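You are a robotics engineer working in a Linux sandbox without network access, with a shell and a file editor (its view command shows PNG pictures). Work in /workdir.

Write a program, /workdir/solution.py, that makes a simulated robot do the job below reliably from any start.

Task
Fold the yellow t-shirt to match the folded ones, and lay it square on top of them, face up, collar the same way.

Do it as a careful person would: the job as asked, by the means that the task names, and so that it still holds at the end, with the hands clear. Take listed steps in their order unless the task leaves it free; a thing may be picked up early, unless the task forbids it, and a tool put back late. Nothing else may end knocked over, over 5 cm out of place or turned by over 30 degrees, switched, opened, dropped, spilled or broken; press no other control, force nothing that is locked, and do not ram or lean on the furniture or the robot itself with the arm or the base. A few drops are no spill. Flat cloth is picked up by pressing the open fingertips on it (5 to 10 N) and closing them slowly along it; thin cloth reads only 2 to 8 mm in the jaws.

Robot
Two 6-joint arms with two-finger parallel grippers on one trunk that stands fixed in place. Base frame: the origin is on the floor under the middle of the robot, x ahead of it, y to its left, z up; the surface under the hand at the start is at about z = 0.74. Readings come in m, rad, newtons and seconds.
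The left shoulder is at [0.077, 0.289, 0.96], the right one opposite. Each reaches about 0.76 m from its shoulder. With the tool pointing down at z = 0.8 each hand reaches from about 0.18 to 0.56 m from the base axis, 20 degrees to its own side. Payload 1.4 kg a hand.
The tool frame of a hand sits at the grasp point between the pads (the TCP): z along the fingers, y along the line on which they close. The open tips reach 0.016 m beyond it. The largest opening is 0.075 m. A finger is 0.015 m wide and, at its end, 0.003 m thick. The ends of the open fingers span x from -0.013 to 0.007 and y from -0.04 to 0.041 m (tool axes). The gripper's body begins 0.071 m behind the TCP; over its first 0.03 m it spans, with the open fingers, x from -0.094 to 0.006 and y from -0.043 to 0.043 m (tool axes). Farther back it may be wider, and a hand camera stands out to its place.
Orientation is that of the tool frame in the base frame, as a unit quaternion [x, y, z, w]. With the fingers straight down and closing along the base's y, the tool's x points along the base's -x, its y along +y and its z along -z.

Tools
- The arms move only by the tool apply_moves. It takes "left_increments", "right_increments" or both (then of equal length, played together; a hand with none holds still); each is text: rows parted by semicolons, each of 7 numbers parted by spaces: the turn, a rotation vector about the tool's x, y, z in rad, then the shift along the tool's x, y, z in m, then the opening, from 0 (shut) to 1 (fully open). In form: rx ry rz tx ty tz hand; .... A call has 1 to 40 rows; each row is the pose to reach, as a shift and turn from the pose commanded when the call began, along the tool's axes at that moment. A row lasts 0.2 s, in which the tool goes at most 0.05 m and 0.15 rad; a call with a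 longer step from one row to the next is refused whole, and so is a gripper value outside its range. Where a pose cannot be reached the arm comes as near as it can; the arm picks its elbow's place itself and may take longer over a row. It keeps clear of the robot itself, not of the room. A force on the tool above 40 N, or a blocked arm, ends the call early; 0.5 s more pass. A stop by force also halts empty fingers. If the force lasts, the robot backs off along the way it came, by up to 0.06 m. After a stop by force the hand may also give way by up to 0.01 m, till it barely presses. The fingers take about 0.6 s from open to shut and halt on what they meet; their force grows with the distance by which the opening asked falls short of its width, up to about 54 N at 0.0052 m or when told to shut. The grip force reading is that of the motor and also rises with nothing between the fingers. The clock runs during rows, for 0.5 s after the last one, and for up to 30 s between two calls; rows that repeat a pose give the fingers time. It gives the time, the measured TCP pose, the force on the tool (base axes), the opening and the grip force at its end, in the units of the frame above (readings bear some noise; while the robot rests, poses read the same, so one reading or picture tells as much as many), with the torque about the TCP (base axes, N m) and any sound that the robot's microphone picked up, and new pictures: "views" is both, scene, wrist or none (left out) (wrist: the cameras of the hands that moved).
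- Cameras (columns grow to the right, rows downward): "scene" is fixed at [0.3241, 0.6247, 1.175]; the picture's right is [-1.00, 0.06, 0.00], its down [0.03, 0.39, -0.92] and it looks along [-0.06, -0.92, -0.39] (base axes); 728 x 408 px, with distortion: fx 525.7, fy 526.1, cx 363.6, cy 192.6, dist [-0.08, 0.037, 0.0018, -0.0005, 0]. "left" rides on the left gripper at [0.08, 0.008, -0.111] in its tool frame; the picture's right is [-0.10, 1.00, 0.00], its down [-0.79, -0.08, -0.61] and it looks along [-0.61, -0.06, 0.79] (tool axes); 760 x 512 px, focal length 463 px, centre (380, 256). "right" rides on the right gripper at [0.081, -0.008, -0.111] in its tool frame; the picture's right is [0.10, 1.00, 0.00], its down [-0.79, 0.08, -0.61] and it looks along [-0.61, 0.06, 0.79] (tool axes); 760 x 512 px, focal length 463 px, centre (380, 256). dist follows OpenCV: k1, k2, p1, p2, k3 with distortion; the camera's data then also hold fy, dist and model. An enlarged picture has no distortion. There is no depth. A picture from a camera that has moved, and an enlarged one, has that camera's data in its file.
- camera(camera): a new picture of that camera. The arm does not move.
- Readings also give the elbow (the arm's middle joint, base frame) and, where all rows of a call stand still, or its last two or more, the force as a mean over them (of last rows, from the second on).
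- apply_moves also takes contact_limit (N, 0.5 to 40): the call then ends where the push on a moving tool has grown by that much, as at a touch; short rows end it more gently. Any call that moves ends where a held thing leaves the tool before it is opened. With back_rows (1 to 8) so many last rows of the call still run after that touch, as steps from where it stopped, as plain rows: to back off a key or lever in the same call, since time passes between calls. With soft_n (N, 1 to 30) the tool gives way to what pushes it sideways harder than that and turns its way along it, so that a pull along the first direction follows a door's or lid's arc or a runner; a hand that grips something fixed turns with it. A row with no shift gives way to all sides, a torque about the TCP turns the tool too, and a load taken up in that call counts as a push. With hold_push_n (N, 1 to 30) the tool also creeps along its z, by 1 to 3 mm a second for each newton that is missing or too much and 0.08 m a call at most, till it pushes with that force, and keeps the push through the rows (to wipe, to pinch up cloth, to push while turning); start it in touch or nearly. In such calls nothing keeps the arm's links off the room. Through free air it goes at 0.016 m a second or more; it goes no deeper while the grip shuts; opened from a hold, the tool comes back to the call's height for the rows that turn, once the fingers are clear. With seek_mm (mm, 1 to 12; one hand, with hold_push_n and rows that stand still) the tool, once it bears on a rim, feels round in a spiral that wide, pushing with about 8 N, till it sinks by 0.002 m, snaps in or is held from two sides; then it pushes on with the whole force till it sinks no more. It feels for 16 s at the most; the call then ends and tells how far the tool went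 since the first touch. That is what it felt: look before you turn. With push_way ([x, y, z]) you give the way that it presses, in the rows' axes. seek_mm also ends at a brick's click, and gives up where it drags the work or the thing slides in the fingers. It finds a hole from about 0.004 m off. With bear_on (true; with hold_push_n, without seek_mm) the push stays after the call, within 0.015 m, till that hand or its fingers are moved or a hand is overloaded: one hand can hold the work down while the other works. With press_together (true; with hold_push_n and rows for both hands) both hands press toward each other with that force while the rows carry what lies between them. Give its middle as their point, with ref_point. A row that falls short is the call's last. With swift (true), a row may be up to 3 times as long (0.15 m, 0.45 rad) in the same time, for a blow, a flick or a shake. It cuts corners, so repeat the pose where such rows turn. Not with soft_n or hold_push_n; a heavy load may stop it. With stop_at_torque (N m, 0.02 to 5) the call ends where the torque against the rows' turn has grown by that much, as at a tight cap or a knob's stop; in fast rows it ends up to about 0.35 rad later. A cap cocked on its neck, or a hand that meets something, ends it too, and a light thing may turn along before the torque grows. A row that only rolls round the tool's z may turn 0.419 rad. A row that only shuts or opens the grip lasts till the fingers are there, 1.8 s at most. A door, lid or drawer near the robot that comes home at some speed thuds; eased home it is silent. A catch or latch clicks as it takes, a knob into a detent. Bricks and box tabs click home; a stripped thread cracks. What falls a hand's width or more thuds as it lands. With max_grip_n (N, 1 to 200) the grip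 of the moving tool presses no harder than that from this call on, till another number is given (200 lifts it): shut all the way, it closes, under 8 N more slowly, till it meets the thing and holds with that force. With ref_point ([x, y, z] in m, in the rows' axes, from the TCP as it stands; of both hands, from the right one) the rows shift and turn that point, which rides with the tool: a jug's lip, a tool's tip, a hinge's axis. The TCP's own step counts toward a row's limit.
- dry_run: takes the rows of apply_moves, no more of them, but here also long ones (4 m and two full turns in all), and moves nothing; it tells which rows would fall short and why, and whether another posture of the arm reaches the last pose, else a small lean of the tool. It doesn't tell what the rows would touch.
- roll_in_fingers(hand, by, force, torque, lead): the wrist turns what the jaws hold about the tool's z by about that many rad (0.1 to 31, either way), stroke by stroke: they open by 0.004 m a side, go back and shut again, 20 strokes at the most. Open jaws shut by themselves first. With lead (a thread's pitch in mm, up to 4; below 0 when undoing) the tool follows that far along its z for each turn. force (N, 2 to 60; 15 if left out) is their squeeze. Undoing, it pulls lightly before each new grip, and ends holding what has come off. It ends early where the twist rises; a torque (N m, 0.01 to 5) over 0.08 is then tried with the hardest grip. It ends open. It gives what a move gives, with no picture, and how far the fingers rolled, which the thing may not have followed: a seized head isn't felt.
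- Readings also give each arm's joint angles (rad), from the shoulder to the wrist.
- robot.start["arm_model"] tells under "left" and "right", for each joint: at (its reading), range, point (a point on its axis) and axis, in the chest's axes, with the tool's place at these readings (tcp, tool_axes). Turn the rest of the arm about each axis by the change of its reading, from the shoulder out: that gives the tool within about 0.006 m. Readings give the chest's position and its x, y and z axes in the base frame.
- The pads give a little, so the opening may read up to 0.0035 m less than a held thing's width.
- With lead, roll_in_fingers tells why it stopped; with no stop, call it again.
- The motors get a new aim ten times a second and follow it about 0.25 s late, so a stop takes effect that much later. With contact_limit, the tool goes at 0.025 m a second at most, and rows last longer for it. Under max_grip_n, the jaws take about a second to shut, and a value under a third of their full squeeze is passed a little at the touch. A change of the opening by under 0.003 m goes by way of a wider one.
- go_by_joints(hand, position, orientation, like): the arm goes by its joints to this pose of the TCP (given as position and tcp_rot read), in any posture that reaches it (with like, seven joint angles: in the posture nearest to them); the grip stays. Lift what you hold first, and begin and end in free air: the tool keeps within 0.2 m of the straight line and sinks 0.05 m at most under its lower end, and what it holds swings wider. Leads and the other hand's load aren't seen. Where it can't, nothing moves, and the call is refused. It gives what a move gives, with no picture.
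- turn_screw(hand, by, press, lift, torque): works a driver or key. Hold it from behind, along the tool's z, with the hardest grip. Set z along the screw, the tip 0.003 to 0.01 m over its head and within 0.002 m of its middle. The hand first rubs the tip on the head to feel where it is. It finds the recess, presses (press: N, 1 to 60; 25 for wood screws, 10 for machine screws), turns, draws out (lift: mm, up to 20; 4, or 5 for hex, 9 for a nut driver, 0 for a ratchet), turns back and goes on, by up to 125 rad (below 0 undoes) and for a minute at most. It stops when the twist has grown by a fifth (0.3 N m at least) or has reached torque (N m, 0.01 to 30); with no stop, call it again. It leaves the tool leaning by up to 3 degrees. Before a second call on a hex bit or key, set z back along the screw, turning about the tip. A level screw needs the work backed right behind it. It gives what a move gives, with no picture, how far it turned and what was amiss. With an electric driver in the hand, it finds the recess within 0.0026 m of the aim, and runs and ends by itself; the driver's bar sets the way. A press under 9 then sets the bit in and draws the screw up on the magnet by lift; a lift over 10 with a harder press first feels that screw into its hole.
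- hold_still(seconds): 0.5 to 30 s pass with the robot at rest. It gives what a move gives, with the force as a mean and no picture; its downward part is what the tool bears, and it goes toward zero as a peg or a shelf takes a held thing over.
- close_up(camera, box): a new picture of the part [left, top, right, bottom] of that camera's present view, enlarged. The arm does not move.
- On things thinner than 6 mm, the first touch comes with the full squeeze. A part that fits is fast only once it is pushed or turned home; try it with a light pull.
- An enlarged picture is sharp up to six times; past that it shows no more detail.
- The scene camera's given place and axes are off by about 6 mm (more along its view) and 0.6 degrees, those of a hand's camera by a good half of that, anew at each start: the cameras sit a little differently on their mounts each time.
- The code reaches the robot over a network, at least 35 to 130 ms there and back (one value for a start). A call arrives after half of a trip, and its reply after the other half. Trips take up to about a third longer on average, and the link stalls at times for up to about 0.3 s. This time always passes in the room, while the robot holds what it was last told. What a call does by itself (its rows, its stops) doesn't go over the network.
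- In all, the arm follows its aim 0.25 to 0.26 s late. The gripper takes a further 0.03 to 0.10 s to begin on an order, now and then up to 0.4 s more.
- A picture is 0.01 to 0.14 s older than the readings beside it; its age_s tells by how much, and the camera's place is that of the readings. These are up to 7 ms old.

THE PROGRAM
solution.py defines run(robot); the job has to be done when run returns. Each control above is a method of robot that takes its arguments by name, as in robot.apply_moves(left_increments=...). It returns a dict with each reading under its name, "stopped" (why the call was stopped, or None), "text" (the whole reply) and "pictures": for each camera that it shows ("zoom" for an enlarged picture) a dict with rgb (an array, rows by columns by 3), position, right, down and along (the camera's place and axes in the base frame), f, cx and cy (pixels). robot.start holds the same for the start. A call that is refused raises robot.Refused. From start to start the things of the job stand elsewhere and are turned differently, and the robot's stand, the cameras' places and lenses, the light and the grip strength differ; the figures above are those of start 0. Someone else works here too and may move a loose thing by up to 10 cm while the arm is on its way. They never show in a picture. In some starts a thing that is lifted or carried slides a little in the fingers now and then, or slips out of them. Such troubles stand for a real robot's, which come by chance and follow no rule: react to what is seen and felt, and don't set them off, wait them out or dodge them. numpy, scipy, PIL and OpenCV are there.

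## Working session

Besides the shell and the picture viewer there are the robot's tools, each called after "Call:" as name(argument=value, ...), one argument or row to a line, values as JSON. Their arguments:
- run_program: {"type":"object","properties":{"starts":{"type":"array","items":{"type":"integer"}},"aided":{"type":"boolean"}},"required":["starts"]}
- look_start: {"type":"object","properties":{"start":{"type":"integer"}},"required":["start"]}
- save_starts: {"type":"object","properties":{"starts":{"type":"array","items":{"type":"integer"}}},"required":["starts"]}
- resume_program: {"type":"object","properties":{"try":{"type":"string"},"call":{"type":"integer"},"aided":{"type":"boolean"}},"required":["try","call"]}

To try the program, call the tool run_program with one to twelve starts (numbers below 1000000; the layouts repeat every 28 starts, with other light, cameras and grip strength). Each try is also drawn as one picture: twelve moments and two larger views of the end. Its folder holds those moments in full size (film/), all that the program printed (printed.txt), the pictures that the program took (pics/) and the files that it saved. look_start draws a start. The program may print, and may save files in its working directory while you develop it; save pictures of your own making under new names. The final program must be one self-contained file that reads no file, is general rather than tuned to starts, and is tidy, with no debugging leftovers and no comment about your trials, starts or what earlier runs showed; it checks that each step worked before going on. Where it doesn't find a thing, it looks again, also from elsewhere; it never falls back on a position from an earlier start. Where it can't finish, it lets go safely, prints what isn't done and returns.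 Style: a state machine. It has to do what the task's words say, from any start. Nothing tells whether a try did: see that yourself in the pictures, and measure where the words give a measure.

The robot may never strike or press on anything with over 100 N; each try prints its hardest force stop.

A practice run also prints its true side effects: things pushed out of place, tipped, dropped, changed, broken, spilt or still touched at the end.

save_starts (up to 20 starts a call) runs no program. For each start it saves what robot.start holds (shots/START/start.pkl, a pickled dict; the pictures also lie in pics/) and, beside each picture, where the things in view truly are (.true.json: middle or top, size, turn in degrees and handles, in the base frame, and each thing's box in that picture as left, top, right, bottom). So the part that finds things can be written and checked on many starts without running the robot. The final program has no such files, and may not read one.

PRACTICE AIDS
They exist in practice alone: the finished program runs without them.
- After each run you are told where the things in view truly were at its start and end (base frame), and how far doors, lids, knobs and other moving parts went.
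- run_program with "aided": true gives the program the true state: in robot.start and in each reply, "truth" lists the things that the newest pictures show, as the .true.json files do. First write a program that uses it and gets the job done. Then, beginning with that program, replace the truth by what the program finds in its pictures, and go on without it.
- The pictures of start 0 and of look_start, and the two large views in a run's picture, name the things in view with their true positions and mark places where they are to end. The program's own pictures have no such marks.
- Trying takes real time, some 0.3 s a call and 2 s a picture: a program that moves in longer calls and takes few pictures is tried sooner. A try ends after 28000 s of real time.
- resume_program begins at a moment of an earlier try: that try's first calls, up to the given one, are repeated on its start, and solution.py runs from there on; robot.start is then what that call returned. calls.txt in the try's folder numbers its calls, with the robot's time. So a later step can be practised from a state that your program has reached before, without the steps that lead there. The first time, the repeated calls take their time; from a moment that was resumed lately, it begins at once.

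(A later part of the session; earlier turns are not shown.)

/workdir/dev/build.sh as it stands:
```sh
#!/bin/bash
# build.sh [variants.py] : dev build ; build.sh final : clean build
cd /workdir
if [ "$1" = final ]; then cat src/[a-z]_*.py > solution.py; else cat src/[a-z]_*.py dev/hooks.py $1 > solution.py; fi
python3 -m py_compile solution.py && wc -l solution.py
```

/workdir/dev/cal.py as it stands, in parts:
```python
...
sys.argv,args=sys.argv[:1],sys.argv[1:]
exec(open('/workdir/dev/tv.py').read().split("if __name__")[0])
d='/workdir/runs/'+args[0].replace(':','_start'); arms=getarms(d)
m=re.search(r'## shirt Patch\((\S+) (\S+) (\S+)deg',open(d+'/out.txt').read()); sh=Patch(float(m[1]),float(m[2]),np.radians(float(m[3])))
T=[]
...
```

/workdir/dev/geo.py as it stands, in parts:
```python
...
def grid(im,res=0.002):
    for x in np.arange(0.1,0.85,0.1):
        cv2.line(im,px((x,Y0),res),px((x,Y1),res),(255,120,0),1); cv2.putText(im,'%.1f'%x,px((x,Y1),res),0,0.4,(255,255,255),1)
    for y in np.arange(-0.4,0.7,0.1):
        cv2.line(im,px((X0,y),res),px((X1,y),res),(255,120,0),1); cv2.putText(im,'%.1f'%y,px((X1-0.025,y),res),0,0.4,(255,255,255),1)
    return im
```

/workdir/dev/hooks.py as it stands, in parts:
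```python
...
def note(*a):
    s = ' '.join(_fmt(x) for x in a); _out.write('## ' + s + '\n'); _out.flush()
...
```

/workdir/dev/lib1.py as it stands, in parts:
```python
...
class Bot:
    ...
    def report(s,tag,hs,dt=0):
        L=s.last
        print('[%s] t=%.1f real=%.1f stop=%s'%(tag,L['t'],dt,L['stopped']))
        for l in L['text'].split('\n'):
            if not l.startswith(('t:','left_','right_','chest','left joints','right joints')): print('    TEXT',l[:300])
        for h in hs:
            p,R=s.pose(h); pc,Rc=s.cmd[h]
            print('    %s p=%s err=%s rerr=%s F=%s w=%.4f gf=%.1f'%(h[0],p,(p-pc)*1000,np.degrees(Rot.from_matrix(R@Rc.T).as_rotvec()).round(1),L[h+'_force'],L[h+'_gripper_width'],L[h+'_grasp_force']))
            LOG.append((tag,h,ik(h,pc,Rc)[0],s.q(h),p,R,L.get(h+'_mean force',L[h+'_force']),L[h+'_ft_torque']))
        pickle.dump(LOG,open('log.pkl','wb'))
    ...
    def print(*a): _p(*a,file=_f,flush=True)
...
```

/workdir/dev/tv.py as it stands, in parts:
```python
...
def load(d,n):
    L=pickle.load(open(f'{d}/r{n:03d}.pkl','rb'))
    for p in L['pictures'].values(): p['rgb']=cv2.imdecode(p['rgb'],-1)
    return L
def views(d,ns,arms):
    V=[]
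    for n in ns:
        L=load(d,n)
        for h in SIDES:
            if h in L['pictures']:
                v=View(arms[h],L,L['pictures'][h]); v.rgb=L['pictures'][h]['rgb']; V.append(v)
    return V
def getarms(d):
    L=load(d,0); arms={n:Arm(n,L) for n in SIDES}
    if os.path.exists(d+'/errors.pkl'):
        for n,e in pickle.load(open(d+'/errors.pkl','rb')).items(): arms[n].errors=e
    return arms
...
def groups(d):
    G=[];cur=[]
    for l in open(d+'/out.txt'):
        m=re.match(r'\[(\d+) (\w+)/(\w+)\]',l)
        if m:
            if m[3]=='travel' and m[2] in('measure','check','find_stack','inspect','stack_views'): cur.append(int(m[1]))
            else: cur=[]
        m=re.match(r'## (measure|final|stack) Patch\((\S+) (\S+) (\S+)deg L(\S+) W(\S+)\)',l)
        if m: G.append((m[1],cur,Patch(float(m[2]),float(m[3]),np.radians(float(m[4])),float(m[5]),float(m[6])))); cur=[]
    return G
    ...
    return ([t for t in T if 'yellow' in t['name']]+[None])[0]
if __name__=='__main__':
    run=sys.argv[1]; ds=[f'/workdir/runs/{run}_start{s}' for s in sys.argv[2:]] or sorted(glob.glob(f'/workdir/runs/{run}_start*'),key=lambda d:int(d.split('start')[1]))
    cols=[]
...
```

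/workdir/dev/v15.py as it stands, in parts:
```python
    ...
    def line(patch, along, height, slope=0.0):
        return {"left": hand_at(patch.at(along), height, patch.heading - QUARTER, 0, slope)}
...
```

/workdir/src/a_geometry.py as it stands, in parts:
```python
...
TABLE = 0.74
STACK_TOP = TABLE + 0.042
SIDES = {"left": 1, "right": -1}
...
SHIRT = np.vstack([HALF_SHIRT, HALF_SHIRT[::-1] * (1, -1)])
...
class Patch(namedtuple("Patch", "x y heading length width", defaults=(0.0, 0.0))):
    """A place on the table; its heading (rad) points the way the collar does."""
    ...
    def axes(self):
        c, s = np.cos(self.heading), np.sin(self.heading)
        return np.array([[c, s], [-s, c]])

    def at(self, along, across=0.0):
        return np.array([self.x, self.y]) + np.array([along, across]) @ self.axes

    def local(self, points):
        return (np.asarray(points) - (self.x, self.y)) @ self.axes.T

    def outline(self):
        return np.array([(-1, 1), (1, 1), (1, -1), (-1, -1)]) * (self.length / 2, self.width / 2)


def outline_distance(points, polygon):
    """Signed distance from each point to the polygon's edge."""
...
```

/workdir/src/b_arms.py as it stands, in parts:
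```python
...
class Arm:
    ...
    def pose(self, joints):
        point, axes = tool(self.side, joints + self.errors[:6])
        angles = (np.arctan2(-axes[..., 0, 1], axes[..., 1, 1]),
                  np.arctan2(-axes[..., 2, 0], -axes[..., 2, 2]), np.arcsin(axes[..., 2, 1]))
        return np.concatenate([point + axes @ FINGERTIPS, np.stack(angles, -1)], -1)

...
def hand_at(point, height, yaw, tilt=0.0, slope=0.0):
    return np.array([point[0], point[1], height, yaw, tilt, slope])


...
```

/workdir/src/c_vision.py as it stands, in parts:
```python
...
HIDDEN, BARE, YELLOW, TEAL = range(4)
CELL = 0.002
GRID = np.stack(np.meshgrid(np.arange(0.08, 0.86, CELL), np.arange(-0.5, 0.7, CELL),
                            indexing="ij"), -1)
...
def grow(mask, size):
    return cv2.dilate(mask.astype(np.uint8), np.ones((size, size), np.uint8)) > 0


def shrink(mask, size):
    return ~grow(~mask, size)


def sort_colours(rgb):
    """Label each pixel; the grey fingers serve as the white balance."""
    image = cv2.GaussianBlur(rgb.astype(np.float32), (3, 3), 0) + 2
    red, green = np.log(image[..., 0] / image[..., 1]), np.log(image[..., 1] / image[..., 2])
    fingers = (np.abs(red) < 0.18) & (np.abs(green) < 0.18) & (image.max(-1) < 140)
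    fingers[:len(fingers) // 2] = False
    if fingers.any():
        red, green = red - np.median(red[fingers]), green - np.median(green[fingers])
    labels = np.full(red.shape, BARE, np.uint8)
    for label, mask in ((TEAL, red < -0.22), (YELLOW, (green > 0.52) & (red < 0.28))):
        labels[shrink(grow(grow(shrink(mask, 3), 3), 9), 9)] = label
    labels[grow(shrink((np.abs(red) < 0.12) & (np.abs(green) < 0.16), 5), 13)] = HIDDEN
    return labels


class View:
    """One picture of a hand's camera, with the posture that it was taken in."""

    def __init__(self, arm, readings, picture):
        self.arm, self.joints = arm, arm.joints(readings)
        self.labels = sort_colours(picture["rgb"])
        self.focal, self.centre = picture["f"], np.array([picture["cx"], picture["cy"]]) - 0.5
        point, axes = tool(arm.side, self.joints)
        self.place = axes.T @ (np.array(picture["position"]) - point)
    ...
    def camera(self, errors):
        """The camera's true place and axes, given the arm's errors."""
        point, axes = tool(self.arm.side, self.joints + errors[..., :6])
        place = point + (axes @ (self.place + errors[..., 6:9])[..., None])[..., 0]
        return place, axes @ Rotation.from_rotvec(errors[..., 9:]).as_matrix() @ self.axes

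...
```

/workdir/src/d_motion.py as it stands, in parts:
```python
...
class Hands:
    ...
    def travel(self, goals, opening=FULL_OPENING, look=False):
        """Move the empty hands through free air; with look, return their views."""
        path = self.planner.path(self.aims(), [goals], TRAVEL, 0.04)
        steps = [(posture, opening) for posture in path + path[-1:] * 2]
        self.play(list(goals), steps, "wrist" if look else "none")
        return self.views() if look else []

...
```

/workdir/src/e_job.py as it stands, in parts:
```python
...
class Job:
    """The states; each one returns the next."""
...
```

View /workdir/dev/m.png

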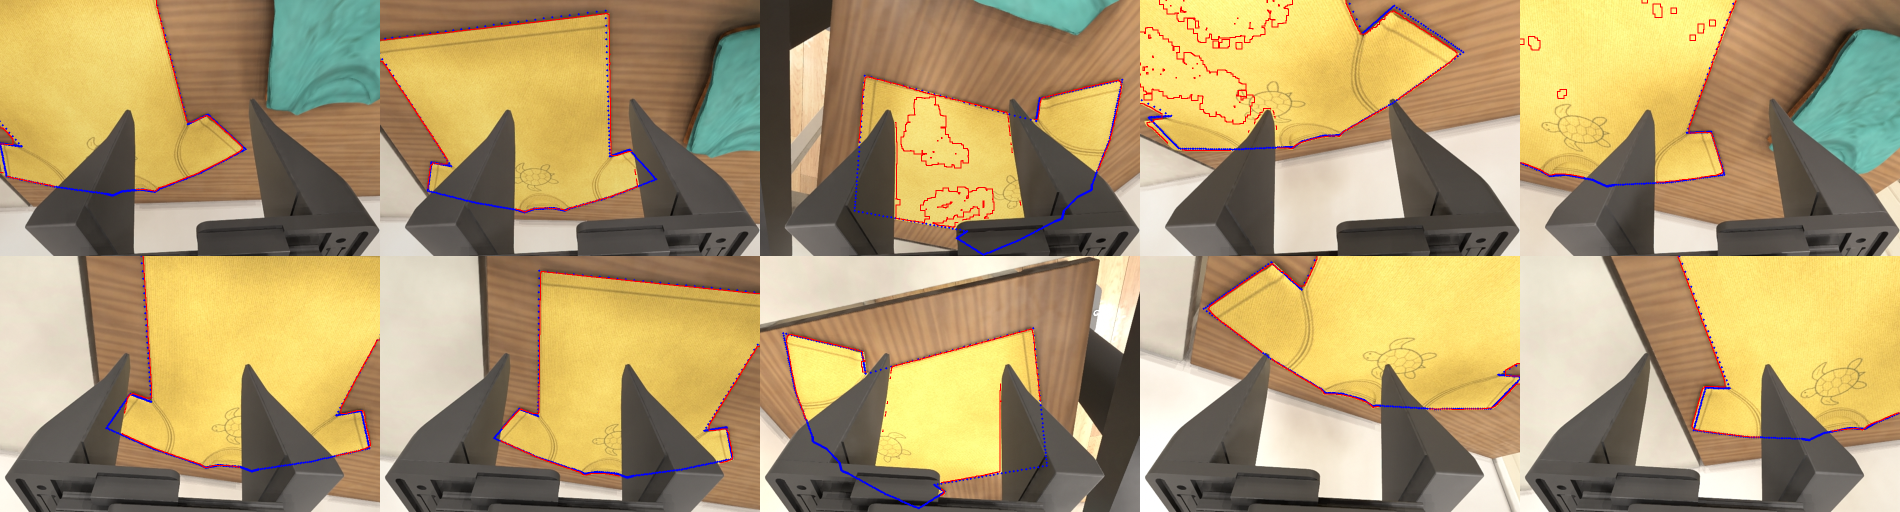

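```bash
cd /workdir; cat > dev/q1.py <<'EOF'
import sys
sys.argv,args=sys.argv[:1],sys.argv[1:]
exec(open('/workdir/dev/tv.py').read().split("if __name__")[0])
np.set_printoptions(precision=3,suppress=True,linewidth=200)
for a in args:
    d='/workdir/runs/'+a.replace(':','_start'); arms=getarms(d)
    for n in [0,1,2,3,4,13,14]:
        L=load(d,n)
        for h in SIDES:
            if h in L['pictures']:
                v=View(arms[h],L,L['pictures'][h]); p=L['pictures'][h]
                print(a,n,h[0],np.degrees(v.joints).round(0),'place',v.place,'along',v.axes[:,2],'age',p.get('age_s'),'F',np.round(L[h+'_force'],1),'T',np.round(L[h+'_ft_torque'],2), 'pose',v.arm.pose(v.joints)[3:].round(2))
EOF
python3 dev/q1.py 015:434; cat runs/015_start434/pics/036_right.json; python3 - <<'EOF'
import pickle
print(pickle.load(open('/workdir/runs/015_start434/r014.pkl','rb'))['text'])
EOF
```

```text
015:434 0 l [36. 24. 82. 74. 91. 35.] place [ 0.081  0.008 -0.11 ] along [-0.609 -0.061  0.791] age 0.049 F [-0.3  0.6  0.3] T [-0.01 -0.03  0.01] pose [-0.01  0.02 -0.03]
015:434 0 r [ 14.  10. 100.  69.  89.  13.] place [ 0.08  -0.008 -0.111] along [-0.61   0.058  0.79 ] age 0.021 F [1.2 0.2 1.4] T [ 0.05 -0.03 -0.01] pose [ 0.03 -0.05 -0.06]
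015:434 1 l [53. 25. 79. 76. 91. 57.] place [ 0.08   0.008 -0.111] along [-0.61  -0.061  0.791] age 0.045 F [-4.8  7.1 -3.6] T [-0.04 -0.06 -0.12] pose [ 0.05  0.   -0.04]
015:434 1 r [ 10.  -3. 112.  70.  88.   7.] place [ 0.08  -0.008 -0.111] along [-0.611  0.058  0.79 ] age 0.05 F [4.4 2.1 3. ] T [-0.08  0.05 -0.08] pose [ 0.07 -0.03 -0.04]
015:434 2 l [ 38.  24.  88.  72.  91. -25.] place [ 0.081  0.008 -0.111] along [-0.611 -0.059  0.79 ] age 0.029 F [ 6.2 -6.   1.3] T [-0.01  0.13  0.07] pose [-1.11 -0.03 -0.02]
015:434 2 r [ -8.  10. 103.  64.  88. -79.] place [ 0.081 -0.008 -0.111] along [-0.608  0.057  0.792] age 0.034 F [-7.2  2.6 -0.6] T [-0.06  0.03 -0.08] pose [ 1.26 -0.04  0.  ]
015:434 3 l [35. 39. 74. 51. 96. 18.] place [ 0.081  0.008 -0.11 ] along [-0.611 -0.061  0.79 ] age 0.033 F [-9.1  7.3 -1.5] T [-0.01  0.11 -0.1 ] pose [-0.3   0.33 -0.03]
015:434 3 r [  1.  25.  94.  41.  79. -22.] place [ 0.08  -0.008 -0.111] along [-0.61   0.059  0.79 ] age 0.039 F [-6.5 -0.6  0.1] T [0.01 0.07 0.07] pose [0.44 0.32 0.01]
015:434 4 l [41. 33. 74. 75. 92. 70.] place [ 0.08   0.009 -0.111] along [-0.609 -0.06   0.791] age 0.041 F [ 9.  -5.9  1.3] T [ 0.06 -0.06 -0.08] pose [0.51 0.   0.02]
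015:434 4 r [-0. 13. 99. 64. 86. 21.] place [ 0.081 -0.008 -0.111] along [-0.611  0.059  0.789] age 0.047 F [6.6 0.5 0.3] T [ 0.05 -0.11  0.07] pose [-0.35 -0.   -0.  ]
015:434 13 l [ 35.  14.  95.  73.  90. -34.] place [ 0.08   0.008 -0.11 ] along [-0.611 -0.06   0.789] age 0.021 F [ 5.3 -3.6  2. ] T [-0.11 -0.03  0.09] pose [-1.2   0.01 -0.02]
015:434 13 r [ 34.  15.  92.  70.  87. -43.] place [ 0.08  -0.008 -0.111] along [-0.608  0.058  0.792] age 0.027 F [6.6 4.8 1.6] T [ 0.07  0.07 -0.07] pose [ 1.36 -0.02  0.01]
015:434 14 l [ 18.  52.  32.  80.  92. -53.] place [ 0.081  0.008 -0.111] along [-0.61  -0.058  0.79 ] age 0.037 F [ 0.5 -0.7  3.6] T [-0.07  0.11  0.04] pose [-1.21  0.19  0.24]
015:434 14 r [ 21.  53.  33.  69.  87. -59.] place [ 0.08  -0.008 -0.112] along [-0.609  0.057  0.791] age 0.042 F [-13.1  -4.3  -3.6] T [ 0.03 -0.02 -0.07] pose [ 1.39  0.19 -0.33]
{"position": [0.5443, -0.2261, 1.051], "right": [-0.9235, 0.0891, -0.3732], "down": [-0.2321, 0.6447, 0.7284], "along": [0.3054, 0.7592, -0.5747], "f": 462.9, "cx": 380.0, "cy": 256.0, "age_s": 0.042}t: 58.8
left_position: [0.5549, 0.1811, 0.9666]
left_tcp_rot: [0.571, 0.809, 0.056, 0.128]
left_force: [0.5, -0.7, 3.6]
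left_mean force: [-8.45, 2.31, -1.86]
left_ft_torque: [-0.07, 0.11, 0.04]
left_gripper_width: 0.0752
left_grasp_force: 0.1
left_joint angles: [0.314, 0.916, 0.0, 0.559, 1.389, 1.6, -0.918]
left_elbow: [0.2782, 0.2303, 1.1211]
right_position: [0.587, -0.1247, 0.969]
right_tcp_rot: [-0.637, 0.738, -0.048, 0.218]
right_force: [-13.1, -4.3, -3.6]
right_mean force: [-12.15, -4.49, -3.96]
right_ft_torque: [0.03, -0.02, -0.07]
right_gripper_width: 0.0747
right_grasp_force: 0.1
right_joint angles: [0.374, 0.922, 0.0, 0.579, 1.196, 1.517, -1.038]
right_elbow: [0.2727, -0.2191, 1.1189]
left joints allow a turn about the tool's z of: [1.047, -0.175]
right joints allow a turn about the tool's z of: [0.175, -0.873]
chest position: [0.0001, -0.0001, 0.96]
chest axes: [[1.0, 0.0, 0.0], [0.0, 1.0, 0.0], [0.0, 0.0, 1.0]]
```

```bash
cd /workdir; cat > dev/q2.py <<'EOF'
import sys
sys.argv,args=sys.argv[:1],sys.argv[1:]
exec(open('/workdir/dev/tv.py').read().split("if __name__")[0])
np.set_printoptions(precision=3,suppress=True,linewidth=200)
d='/workdir/runs/015_start462'; arms=getarms(d)
T=[]
for v in views(d,[13,14],arms):
    pl,ax=v.camera(v.arm.errors); seen=(GRID-pl[:2])@ax[:2]+(TABLE-pl[2])*ax[2]
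    px=np.clip(seen[...,:2]/np.maximum(seen[...,2:],1e-3)*v.focal+v.centre,-5,5000).astype(np.float32)
    im=cv2.remap(v.rgb,px[...,0],px[...,1],cv2.INTER_LINEAR)[::-1,::-1,::-1].copy()
    for x in np.arange(0.1,0.86,0.1): r=int((0.86-x)/CELL); im[r,::4]=(255,0,0)
    for y in np.arange(-0.4,0.7,0.1): r=int((0.7-y)/CELL); im[::4,r]=(255,0,0)
    T.append(im)
cv2.imwrite('/workdir/dev/m.png',cv2.resize(np.vstack([np.hstack(T[:2]),np.hstack(T[2:])]),None,fx=1.3,fy=1.3))
EOF
python3 dev/q2.py
```

```text
(no output)
```

View /workdir/dev/m.png

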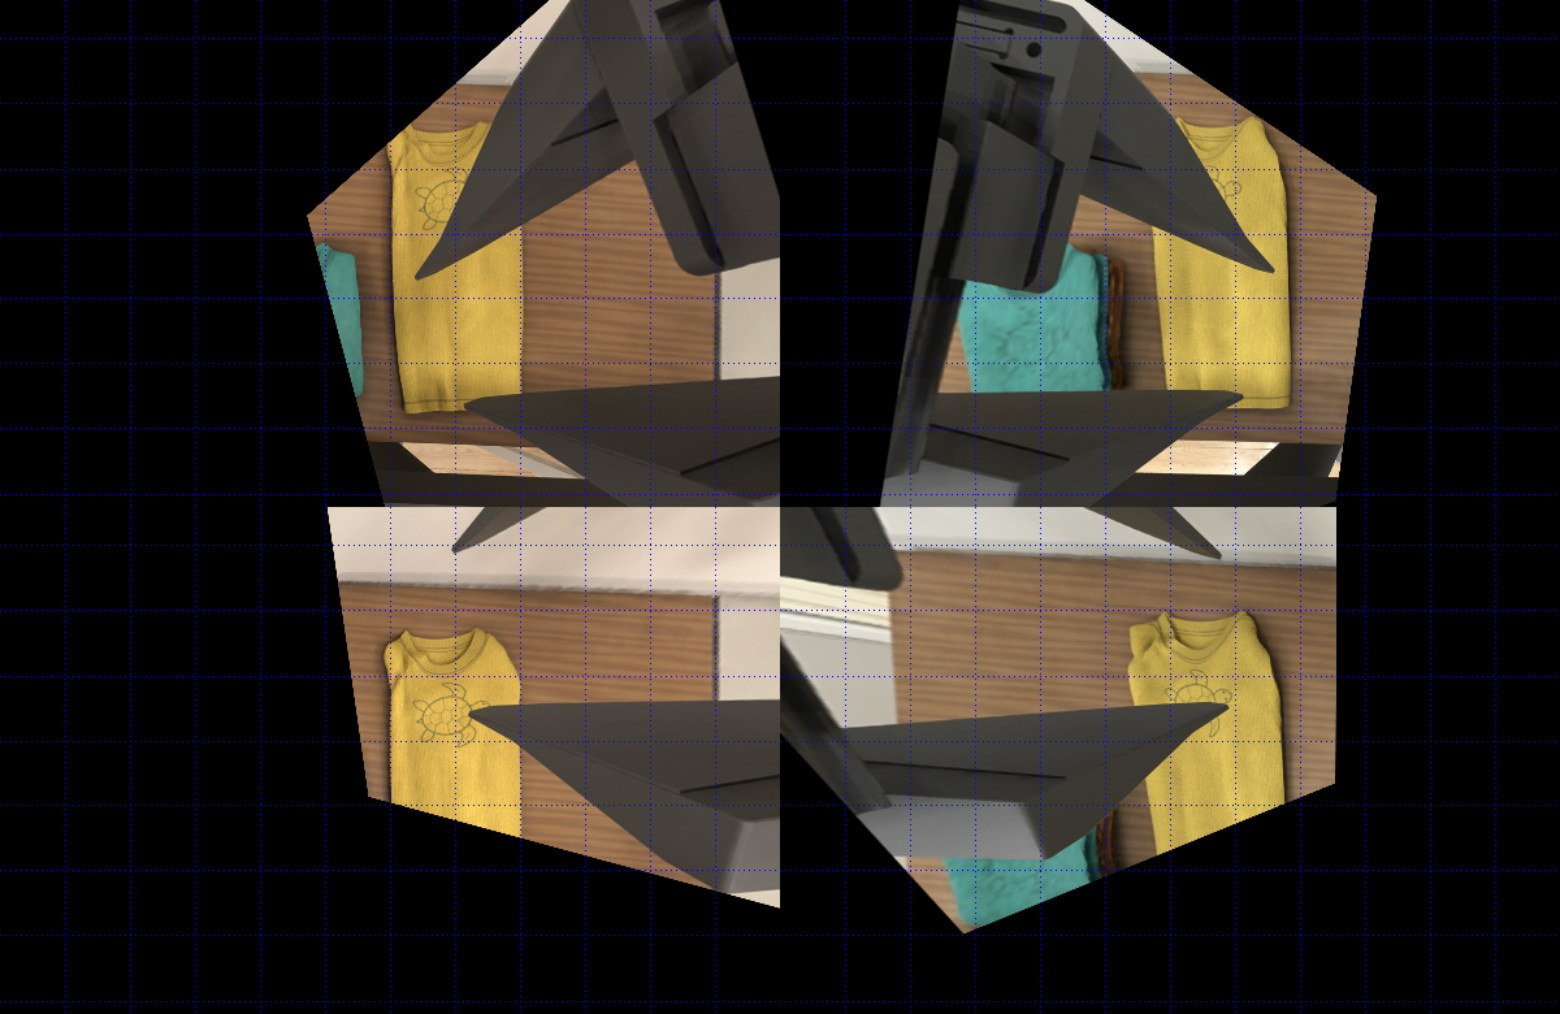

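```bash
cd /workdir; cat > dev/v16.py <<'EOF'
POSES = ((0.30, 0.20, 0.95, -1.3, 0.0, 0.2), (0.33, 0.16, 0.90, -1.3, 0.2, 0.4), (0.30, 0.12, 0.86, -0.2, 0.45, 0.0), (0.33, 0.20, 0.84, -0.5, 0.4, 0.0), (0.36, 0.13, 0.82, 0.0, 0.5, 0.0),
         (0.25, 0.13, 0.97, 0.0, 0.2, 0.0), (0.20, 0.14, 0.93, -1.5, 0.0, -0.25), (0.20, 0.22, 0.86, -1.5, 0.0, 0.0), (0.04, 0.25, 0.93, -1.0, 0.0, 0.0), (0.03, 0.16, 0.84, 0.0, -0.25, 0.0),
         (0.12, 0.14, 1.02, 0.0, -0.2, 0.25), (0.14, 0.30, 0.95, -1.5, 0.3, 0.0), (0.15, 0.13, 0.95, 0.6, 0.0, -0.3), (0.05, 0.14, 1.0, -0.5, 0.2, 0.0))
def _more(self):
    hands, sh = self.hands, self.shirt
    for along, across, height, yaw, tilt, slope in POSES:
        try:
            hands.travel({name: hand_at(sh.at(along, side * across), height, sh.heading + side * yaw, tilt, side * -slope if abs(yaw) < 0.7 else side * slope) for name, side in SIDES.items()}, look=True)
        except Mishap as e: note("mishap", e)
def variant(s):
    Job.fold_sides = _more
EOF
dev/build.sh dev/v16.py
```

```text
706 solution.py
```

Call:
run_program(
  starts=[518,519,520,521,522,523,524,525,526,527,528,530],
)

```text
start 518: the program ran to its end; ended at 74 s after 42 calls; force stops 0; side effects: none; picture: runs/016_start518/film.png
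truly, at the start (base frame, m): yellow t-shirt middle [0.476, -0.121, 0.742]; folded teal t-shirt middle [0.349, 0.253, 0.771], turned -83.0 degrees; folded orange t-shirt middle [0.36, 0.262, 0.75], turned -86.0 degrees
truly, at the end (base frame, m): yellow t-shirt middle [0.476, -0.121, 0.742]; folded teal t-shirt middle [0.349, 0.253, 0.771], turned -83.0 degrees; folded orange t-shirt middle [0.36, 0.262, 0.75], turned -86.0 degrees

start 519: the program ran to its end; ended at 75 s after 42 calls; force stops 0; side effects: none; picture: runs/016_start519/film.png
truly, at the start (base frame, m): yellow t-shirt middle [0.41, 0.037, 0.742]; folded teal t-shirt middle [0.33, 0.395, 0.771], turned -67.0 degrees; folded orange t-shirt middle [0.338, 0.402, 0.75], turned -70.0 degrees
truly, at the end (base frame, m): yellow t-shirt middle [0.41, 0.037, 0.742]; folded teal t-shirt middle [0.33, 0.395, 0.771], turned -67.0 degrees; folded orange t-shirt middle [0.338, 0.402, 0.75], turned -70.0 degrees

start 520: the program ran to its end; ended at 73 s after 42 calls; force stops 0; side effects: none; picture: runs/016_start520/film.png
truly, at the start (base frame, m): yellow t-shirt middle [0.446, 0.035, 0.742]; folded teal t-shirt middle [0.284, 0.432, 0.771], turned -88.0 degrees; folded orange t-shirt middle [0.294, 0.437, 0.75], turned -90.0 degrees
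truly, at the end (base frame, m): yellow t-shirt middle [0.446, 0.035, 0.742]; folded teal t-shirt middle [0.284, 0.432, 0.771], turned -88.0 degrees; folded orange t-shirt middle [0.294, 0.437, 0.75], turned -90.0 degrees

start 521: the program ran to its end; ended at 75 s after 42 calls; force stops 0; side effects: none; picture: runs/016_start521/film.png
truly, at the start (base frame, m): yellow t-shirt middle [0.433, 0.01, 0.742]; folded teal t-shirt middle [0.457, 0.415, 0.771], turned -98.0 degrees; folded orange t-shirt middle [0.466, 0.411, 0.75], turned -101.0 degrees
truly, at the end (base frame, m): yellow t-shirt middle [0.433, 0.01, 0.742]; folded teal t-shirt middle [0.457, 0.415, 0.771], turned -98.0 degrees; folded orange t-shirt middle [0.466, 0.411, 0.75], turned -101.0 degrees

start 522: the program ran to its end; ended at 77 s after 42 calls; force stops 0; side effects: none; picture: runs/016_start522/film.png
truly, at the start (base frame, m): yellow t-shirt middle [0.471, -0.031, 0.742]; folded teal t-shirt middle [0.385, 0.335, 0.771], turned -74.0 degrees; folded orange t-shirt middle [0.395, 0.347, 0.75], turned -77.0 degrees
truly, at the end (base frame, m): yellow t-shirt middle [0.471, -0.031, 0.742]; folded teal t-shirt middle [0.385, 0.335, 0.771], turned -74.0 degrees; folded orange t-shirt middle [0.395, 0.347, 0.75], turned -77.0 degrees

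start 523: the program ran to its end; ended at 76 s after 42 calls; force stops 0; side effects: none; picture: runs/016_start523/film.png
truly, at the start (base frame, m): yellow t-shirt middle [0.482, -0.042, 0.742]; folded teal t-shirt middle [0.419, 0.356, 0.771], turned -80.0 degrees; folded orange t-shirt middle [0.43, 0.368, 0.75], turned -83.0 degrees
truly, at the end (base frame, m): yellow t-shirt middle [0.482, -0.042, 0.742]; folded teal t-shirt middle [0.419, 0.356, 0.771], turned -80.0 degrees; folded orange t-shirt middle [0.43, 0.368, 0.75], turned -83.0 degrees

start 524: the program ran to its end; ended at 75 s after 42 calls; force stops 0; side effects: none; picture: runs/016_start524/film.png
truly, at the start (base frame, m): yellow t-shirt middle [0.44, -0.018, 0.742]; folded teal t-shirt middle [0.425, 0.396, 0.771], turned -69.0 degrees; folded orange t-shirt middle [0.433, 0.405, 0.75], turned -72.0 degrees
truly, at the end (base frame, m): yellow t-shirt middle [0.44, -0.018, 0.742]; folded teal t-shirt middle [0.425, 0.396, 0.771], turned -69.0 degrees; folded orange t-shirt middle [0.433, 0.405, 0.75], turned -72.0 degrees

start 525: the program ran to its end; ended at 72 s after 42 calls; force stops 0; side effects: none; picture: runs/016_start525/film.png
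truly, at the start (base frame, m): yellow t-shirt middle [0.419, -0.007, 0.742]; folded teal t-shirt middle [0.35, 0.392, 0.771], turned -77.0 degrees; folded orange t-shirt middle [0.36, 0.404, 0.75], turned -79.0 degrees
truly, at the end (base frame, m): yellow t-shirt middle [0.419, -0.007, 0.742]; folded teal t-shirt middle [0.35, 0.392, 0.771], turned -77.0 degrees; folded orange t-shirt middle [0.36, 0.404, 0.75], turned -79.0 degrees

start 526: the program ran to its end; ended at 77 s after 42 calls; force stops 0; side effects: none; picture: runs/016_start526/film.png
truly, at the start (base frame, m): yellow t-shirt middle [0.419, -0.009, 0.742]; folded teal t-shirt middle [0.34, 0.403, 0.771], turned -74.0 degrees; folded orange t-shirt middle [0.349, 0.415, 0.75], turned -77.0 degrees
truly, at the end (base frame, m): yellow t-shirt middle [0.419, -0.009, 0.742]; folded teal t-shirt middle [0.34, 0.403, 0.771], turned -74.0 degrees; folded orange t-shirt middle [0.349, 0.415, 0.75], turned -77.0 degrees

start 527: the program ran to its end; ended at 75 s after 42 calls; force stops 0; side effects: none; picture: runs/016_start527/film.png
truly, at the start (base frame, m): yellow t-shirt middle [0.449, 0.025, 0.742]; folded teal t-shirt middle [0.298, 0.372, 0.771], turned -88.0 degrees; folded orange t-shirt middle [0.308, 0.377, 0.75], turned -91.0 degrees
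truly, at the end (base frame, m): yellow t-shirt middle [0.449, 0.025, 0.742]; folded teal t-shirt middle [0.298, 0.372, 0.771], turned -88.0 degrees; folded orange t-shirt middle [0.308, 0.377, 0.75], turned -91.0 degrees

start 528: the program ran to its end; ended at 74 s after 42 calls; force stops 0; side effects: none; picture: runs/016_start528/film.png
truly, at the start (base frame, m): yellow t-shirt middle [0.488, -0.08, 0.742]; folded teal t-shirt middle [0.478, 0.343, 0.771], turned -89.0 degrees; folded orange t-shirt middle [0.488, 0.347, 0.75], turned -91.0 degrees
truly, at the end (base frame, m): yellow t-shirt middle [0.488, -0.08, 0.742]; folded teal t-shirt middle [0.478, 0.343, 0.771], turned -89.0 degrees; folded orange t-shirt middle [0.488, 0.347, 0.75], turned -91.0 degrees

start 530: the program ran to its end; ended at 75 s after 42 calls; force stops 0; side effects: none; picture: runs/016_start530/film.png
truly, at the start (base frame, m): yellow t-shirt middle [0.411, -0.008, 0.742]; folded teal t-shirt middle [0.335, 0.412, 0.771], turned -97.0 degrees; folded orange t-shirt middle [0.345, 0.408, 0.75], turned -99.0 degrees
truly, at the end (base frame, m): yellow t-shirt middle [0.411, -0.008, 0.742]; folded teal t-shirt middle [0.335, 0.412, 0.771], turned -97.0 degrees; folded orange t-shirt middle [0.345, 0.408, 0.75], turned -99.0 degrees
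```

```bash
cd /workdir; cat > dev/col.py <<'EOF'
import sys
sys.argv=sys.argv[:1]
exec(open('/workdir/dev/tv.py').read().split("if __name__")[0])
rng=np.random.default_rng(0); D=[]
for d in sorted(glob.glob('/workdir/runs/01[2456]_*')):
    arms=getarms(d); t=open(d+'/out.txt').read()
    m=re.search(r'## shirt Patch\((\S+) (\S+) (\S+)deg',t); sh=Patch(float(m[1]),float(m[2]),np.radians(float(m[3])))
    m=re.search(r'## stack Patch\((\S+) (\S+) (\S+)deg',t); st=Patch(float(m[1]),float(m[2]),np.radians(float(m[3])),0.205,0.174)
    for v in views(d,[0,2,3,6],arms):
        image=cv2.GaussianBlur(v.rgb.astype(np.float32),(3,3),0)+2
        red,green=np.log(image[...,0]/image[...,1]),np.log(image[...,1]/image[...,2])
        f=(np.abs(red)<0.18)&(np.abs(green)<0.18)&(image.max(-1)<140); f[:256]=False
        wb=np.median(red[f]),np.median(green[f])
        ok=~grow(v.labels==HIDDEN,15); px=np.argwhere(ok); px=px[rng.permutation(len(px))[:2500]]
        pl,ax=v.camera(v.arm.errors); ways=np.c_[(px[:,::-1]-v.centre)/v.focal,np.ones(len(px))]@ax.T
        g=pl[:2]+ways[:,:2]*((TABLE-pl[2])/np.minimum(ways[:,2:],-0.05)); g2=pl[:2]+ways[:,:2]*((STACK_TOP-pl[2])/np.minimum(ways[:,2:],-0.05))
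        ds=outline_distance(sh.local(g),SHIRT); dt=outline_distance(st.local(g2),st.outline())
        s0=np.sign(outline_distance(np.array([[0.2,0]]),SHIRT))[0]; t0=np.sign(outline_distance(np.array([[0.,0]]),st.outline()))[0]
        c=np.where(ds*s0>0.015,1,np.where(dt*t0>0.025,2,np.where((ds*s0<-0.02)&(dt*t0<-0.07)&(sh.local(g)[:,0]>0)&(sh.local(g)[:,0]<0.44)&(np.abs(sh.local(g)[:,1])<0.26),0,np.where((ds*s0<-0.02)&(dt*t0<-0.07),3,-1))))
        r,q=px.T; D.append(np.c_[c,red[r,q]-wb[0],green[r,q]-wb[1],image[r,q],np.tile(wb,(len(c),1))])
D=np.vstack(D); np.save('/workdir/dev/col.npy',D)
import matplotlib; matplotlib.use('Agg'); import matplotlib.pyplot as plt
f,A=plt.subplots(1,3,figsize=(18,7))
for a,sel,tt in ((A[0],D[:,3]<250,'unsat'),(A[1],D[:,3]>=250,'sat')):
    for c,k in ((3,'gray'),(0,'brown'),(1,'gold'),(2,'teal')):
        E=D[(D[:,0]==c)&sel][::2]; a.plot(E[:,1],E[:,2],',',color=k,alpha=0.4)
    a.set_title(tt); a.grid(); a.set_xlim(-0.9,0.9); a.set_ylim(-0.3,1.5)
A[2].plot(D[::500,6],D[::500,7],'.'); plt.tight_layout(); plt.savefig('/workdir/dev/m.png')
EOF
python3 dev/col.py
```

```text
Traceback (most recent call last):
  File "/workdir/dev/col.py", line 22, in <module>
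    import matplotlib; matplotlib.use('Agg'); import matplotlib.pyplot as plt
    ^^^^^^^^^^^^^^^^^
ModuleNotFoundError: No module named 'matplotlib'
```

View /workdir/dev/m.png

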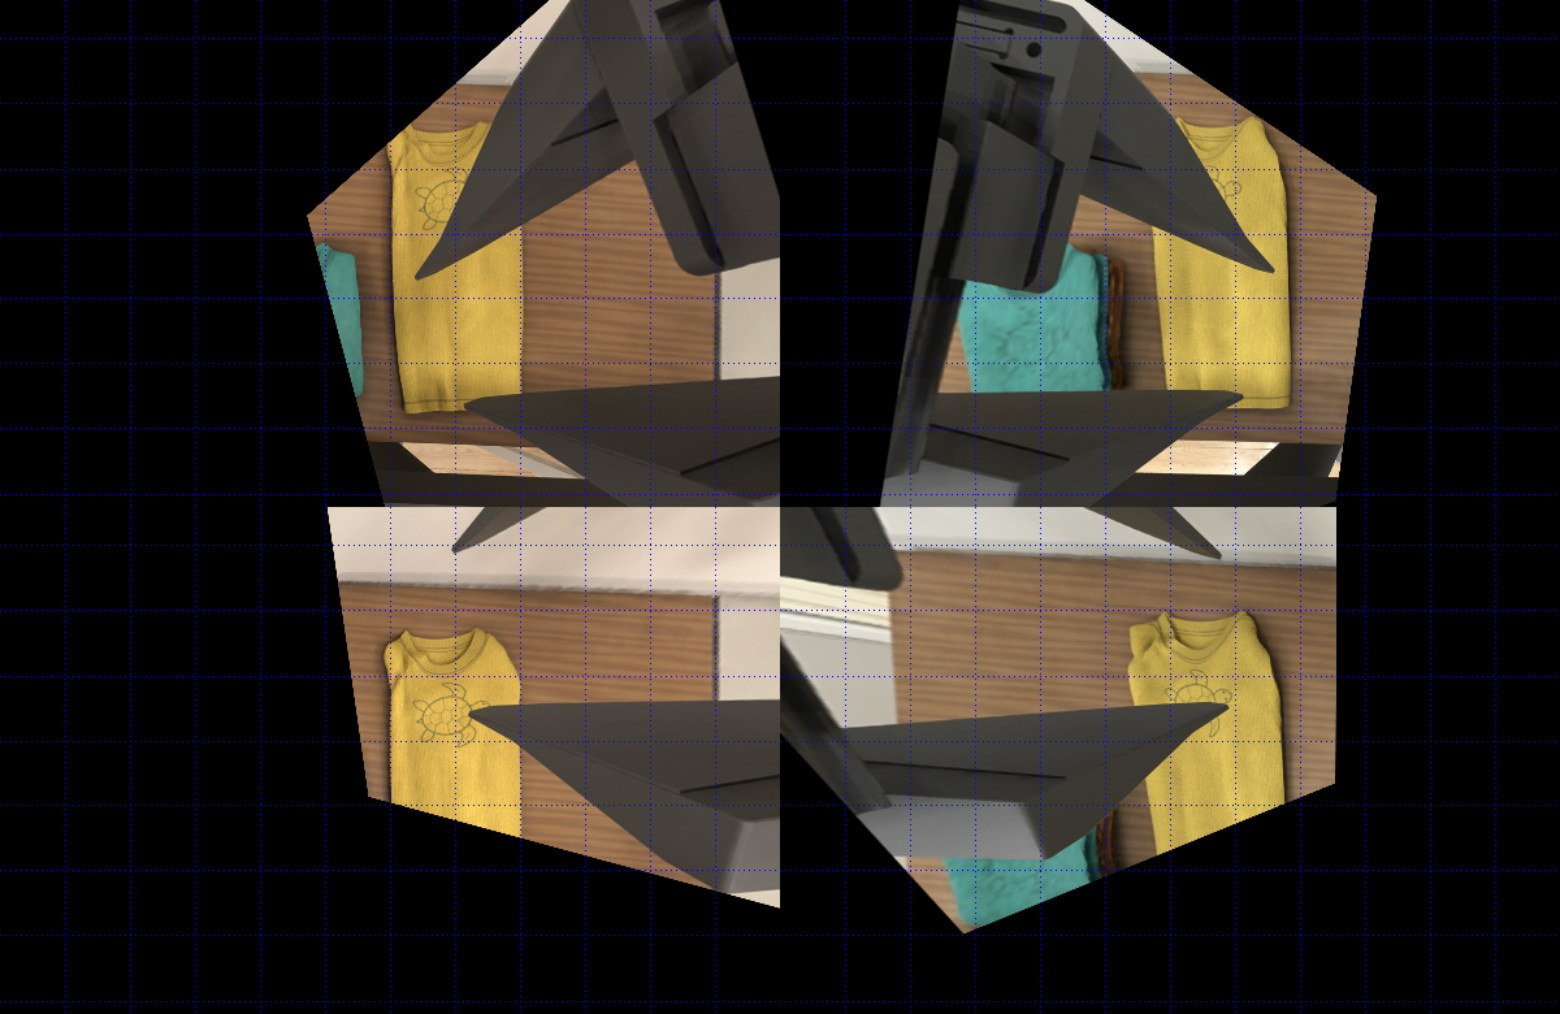

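```bash
cd /workdir; sed -i '/^import matplotlib/,$d' dev/col.py; cat > dev/col2.py <<'EOF'
import numpy as np,cv2
D=np.load('/workdir/dev/col.npy'); T=[]
for sel in (D[:,3]<250,D[:,3]>=250):
    im=np.full((720,720,3),255,np.float32)
    for c,k in ((3,(120,120,120)),(0,(20,40,160)),(1,(0,190,230)),(2,(150,150,0))):
        E=D[(D[:,0]==c)&sel]; H=np.histogram2d(1.5-E[:,2],E[:,1]+0.9,360,[[0,1.8],[0,1.8]])[0]
        a=np.kron(np.clip(np.log1p(H)/4,0,0.9),np.ones((2,2)))[...,None]; im=im*(1-a)+a*np.array(k)
    im=im.astype(np.uint8)
    for x in np.arange(-0.8,0.9,0.2): cv2.line(im,(int((x+0.9)*400),0),(int((x+0.9)*400),720),(220,200,200)); cv2.putText(im,'%.1f'%x,(int((x+0.9)*400),715),0,0.4,(0,0,0))
    for y in np.arange(-0.2,1.5,0.2): cv2.line(im,(0,int((1.5-y)*400)),(720,int((1.5-y)*400)),(220,200,200)); cv2.putText(im,'%.1f'%y,(2,int((1.5-y)*400)),0,0.4,(0,0,0))
    T.append(im)
cv2.imwrite('/workdir/dev/m.png',np.hstack(T)); print(np.percentile(D[:,6:8],[0,1,50,99,100],axis=0))
EOF
python3 dev/col2.py
```

```text
[[-0.06335114 -0.04941658]
 [-0.04848154 -0.03020727]
 [ 0.03792463  0.05652525]
 [ 0.12399765  0.14013709]
 [ 0.14852972  0.14684713]]
```

View /workdir/dev/m.png

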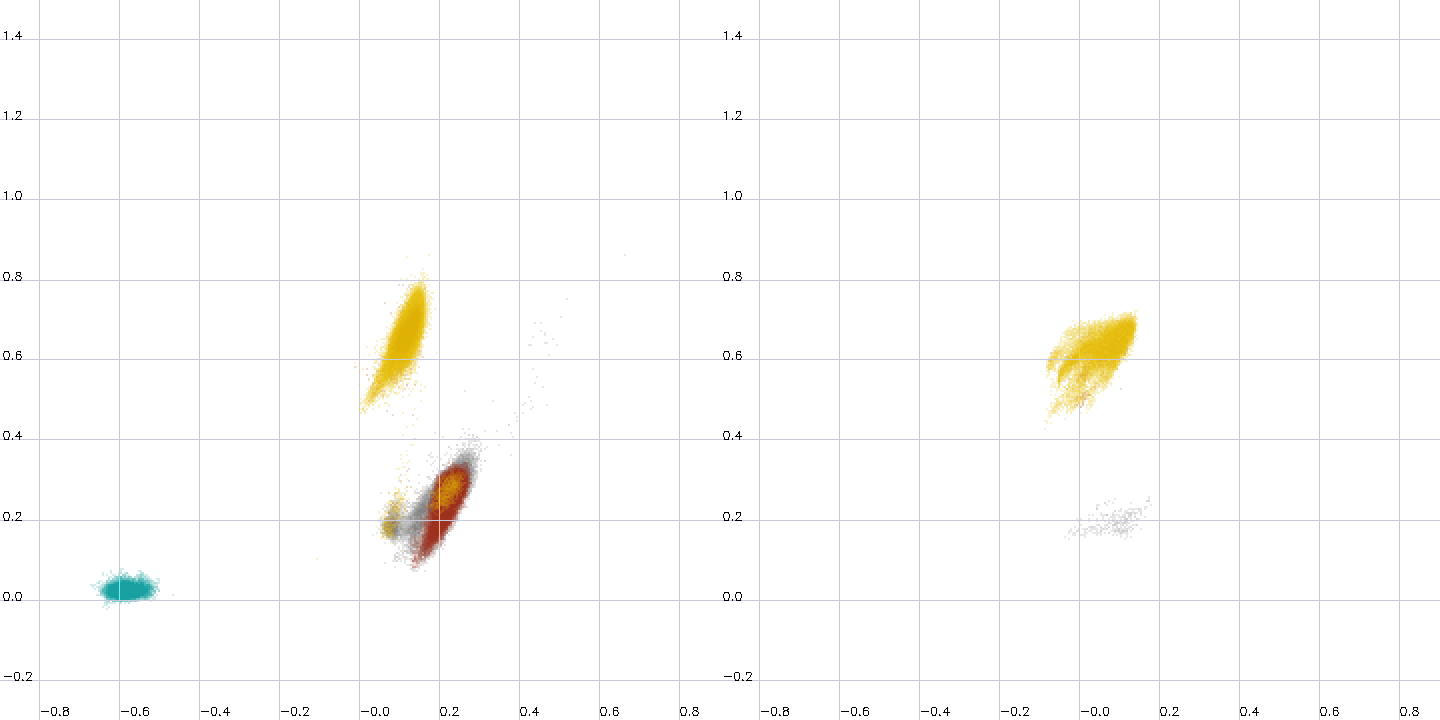

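```bash
cd /workdir; python3 - <<'EOF'
s=open('src/c_vision.py').read()
a=s.index('def sort_colours'); b=s.index('class View')
s=s[:a]+'''def sort_colours(rgb):
    """Label each pixel; the grey gripper at the picture's foot serves as the white balance."""
    image = np.log(cv2.GaussianBlur(rgb.astype(np.float32), (3, 3), 0) + 2)
    tints = -np.diff(image)
    red, green = np.moveaxis(tints - np.median(tints[-30:, 420:560], axis=(0, 1)), -1, 0)
    labels = np.full(red.shape, BARE, np.uint8)
    for label, mask in ((YELLOW, (green - red > 0.3) & (np.abs(red) < 0.28) & (green > 0.33)),
                        (TEAL, red < -0.22)):
        labels[shrink(grow(grow(shrink(mask, 3), 3), 9), 9)] = label
    labels[grow(shrink((np.abs(red) < 0.12) & (np.abs(green - 0.06) < 0.22), 5), 13)] = HIDDEN
    return labels


'''+s[b:]
open('src/c_vision.py','w').write(s)
EOF
cat > dev/q3.py <<'EOF'
import sys
sys.argv=sys.argv[:1]
exec(open('/workdir/dev/tv.py').read().split("if __name__")[0])
R=[];T=[]
for d in sorted(glob.glob('/workdir/runs/01[25]_*')):
    arms=getarms(d)
    for v in views(d,[0,3,6,8,13],arms):
        image=cv2.GaussianBlur(v.rgb.astype(np.float32),(3,3),0)+2
        red,green=np.log(image[...,0]/image[...,1]),np.log(image[...,1]/image[...,2])
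        f=(np.abs(red)<0.18)&(np.abs(green)<0.18)&(image.max(-1)<140); f[:256]=False
        R.append([np.median(red[f])-np.median(red[-30:,420:560]),np.median(green[f])-np.median(green[-30:,420:560])])
print(np.percentile(R,[0,5,50,95,100],axis=0))
pal=np.array([(60,60,60),(40,70,140),(0,220,255),(180,180,0)],np.uint8)
for d,ns in (('015_start434',[2,3,14]),('015_start430',[13,6]),('012_start1009',[24,25,26]),('014_start389',[13,14,16])):
    d='/workdir/runs/'+d
    for v in views(d,ns,getarms(d)): T.append(cv2.resize(cv2.addWeighted(pal[v.labels],0.6,v.rgb[...,::-1],0.4,0),(380,256),interpolation=cv2.INTER_AREA))
T=T[:15]; cv2.imwrite('/workdir/dev/m.png',np.vstack([np.hstack(T[i:i+5]) for i in range(0,15,5)]))
EOF
python3 dev/q3.py
```

```text
[[-0.06918558 -0.20581889]
 [-0.0258265  -0.06601558]
 [ 0.00186608  0.00080724]
 [ 0.01298527  0.01662009]
 [ 0.5784356   0.06347604]]
```

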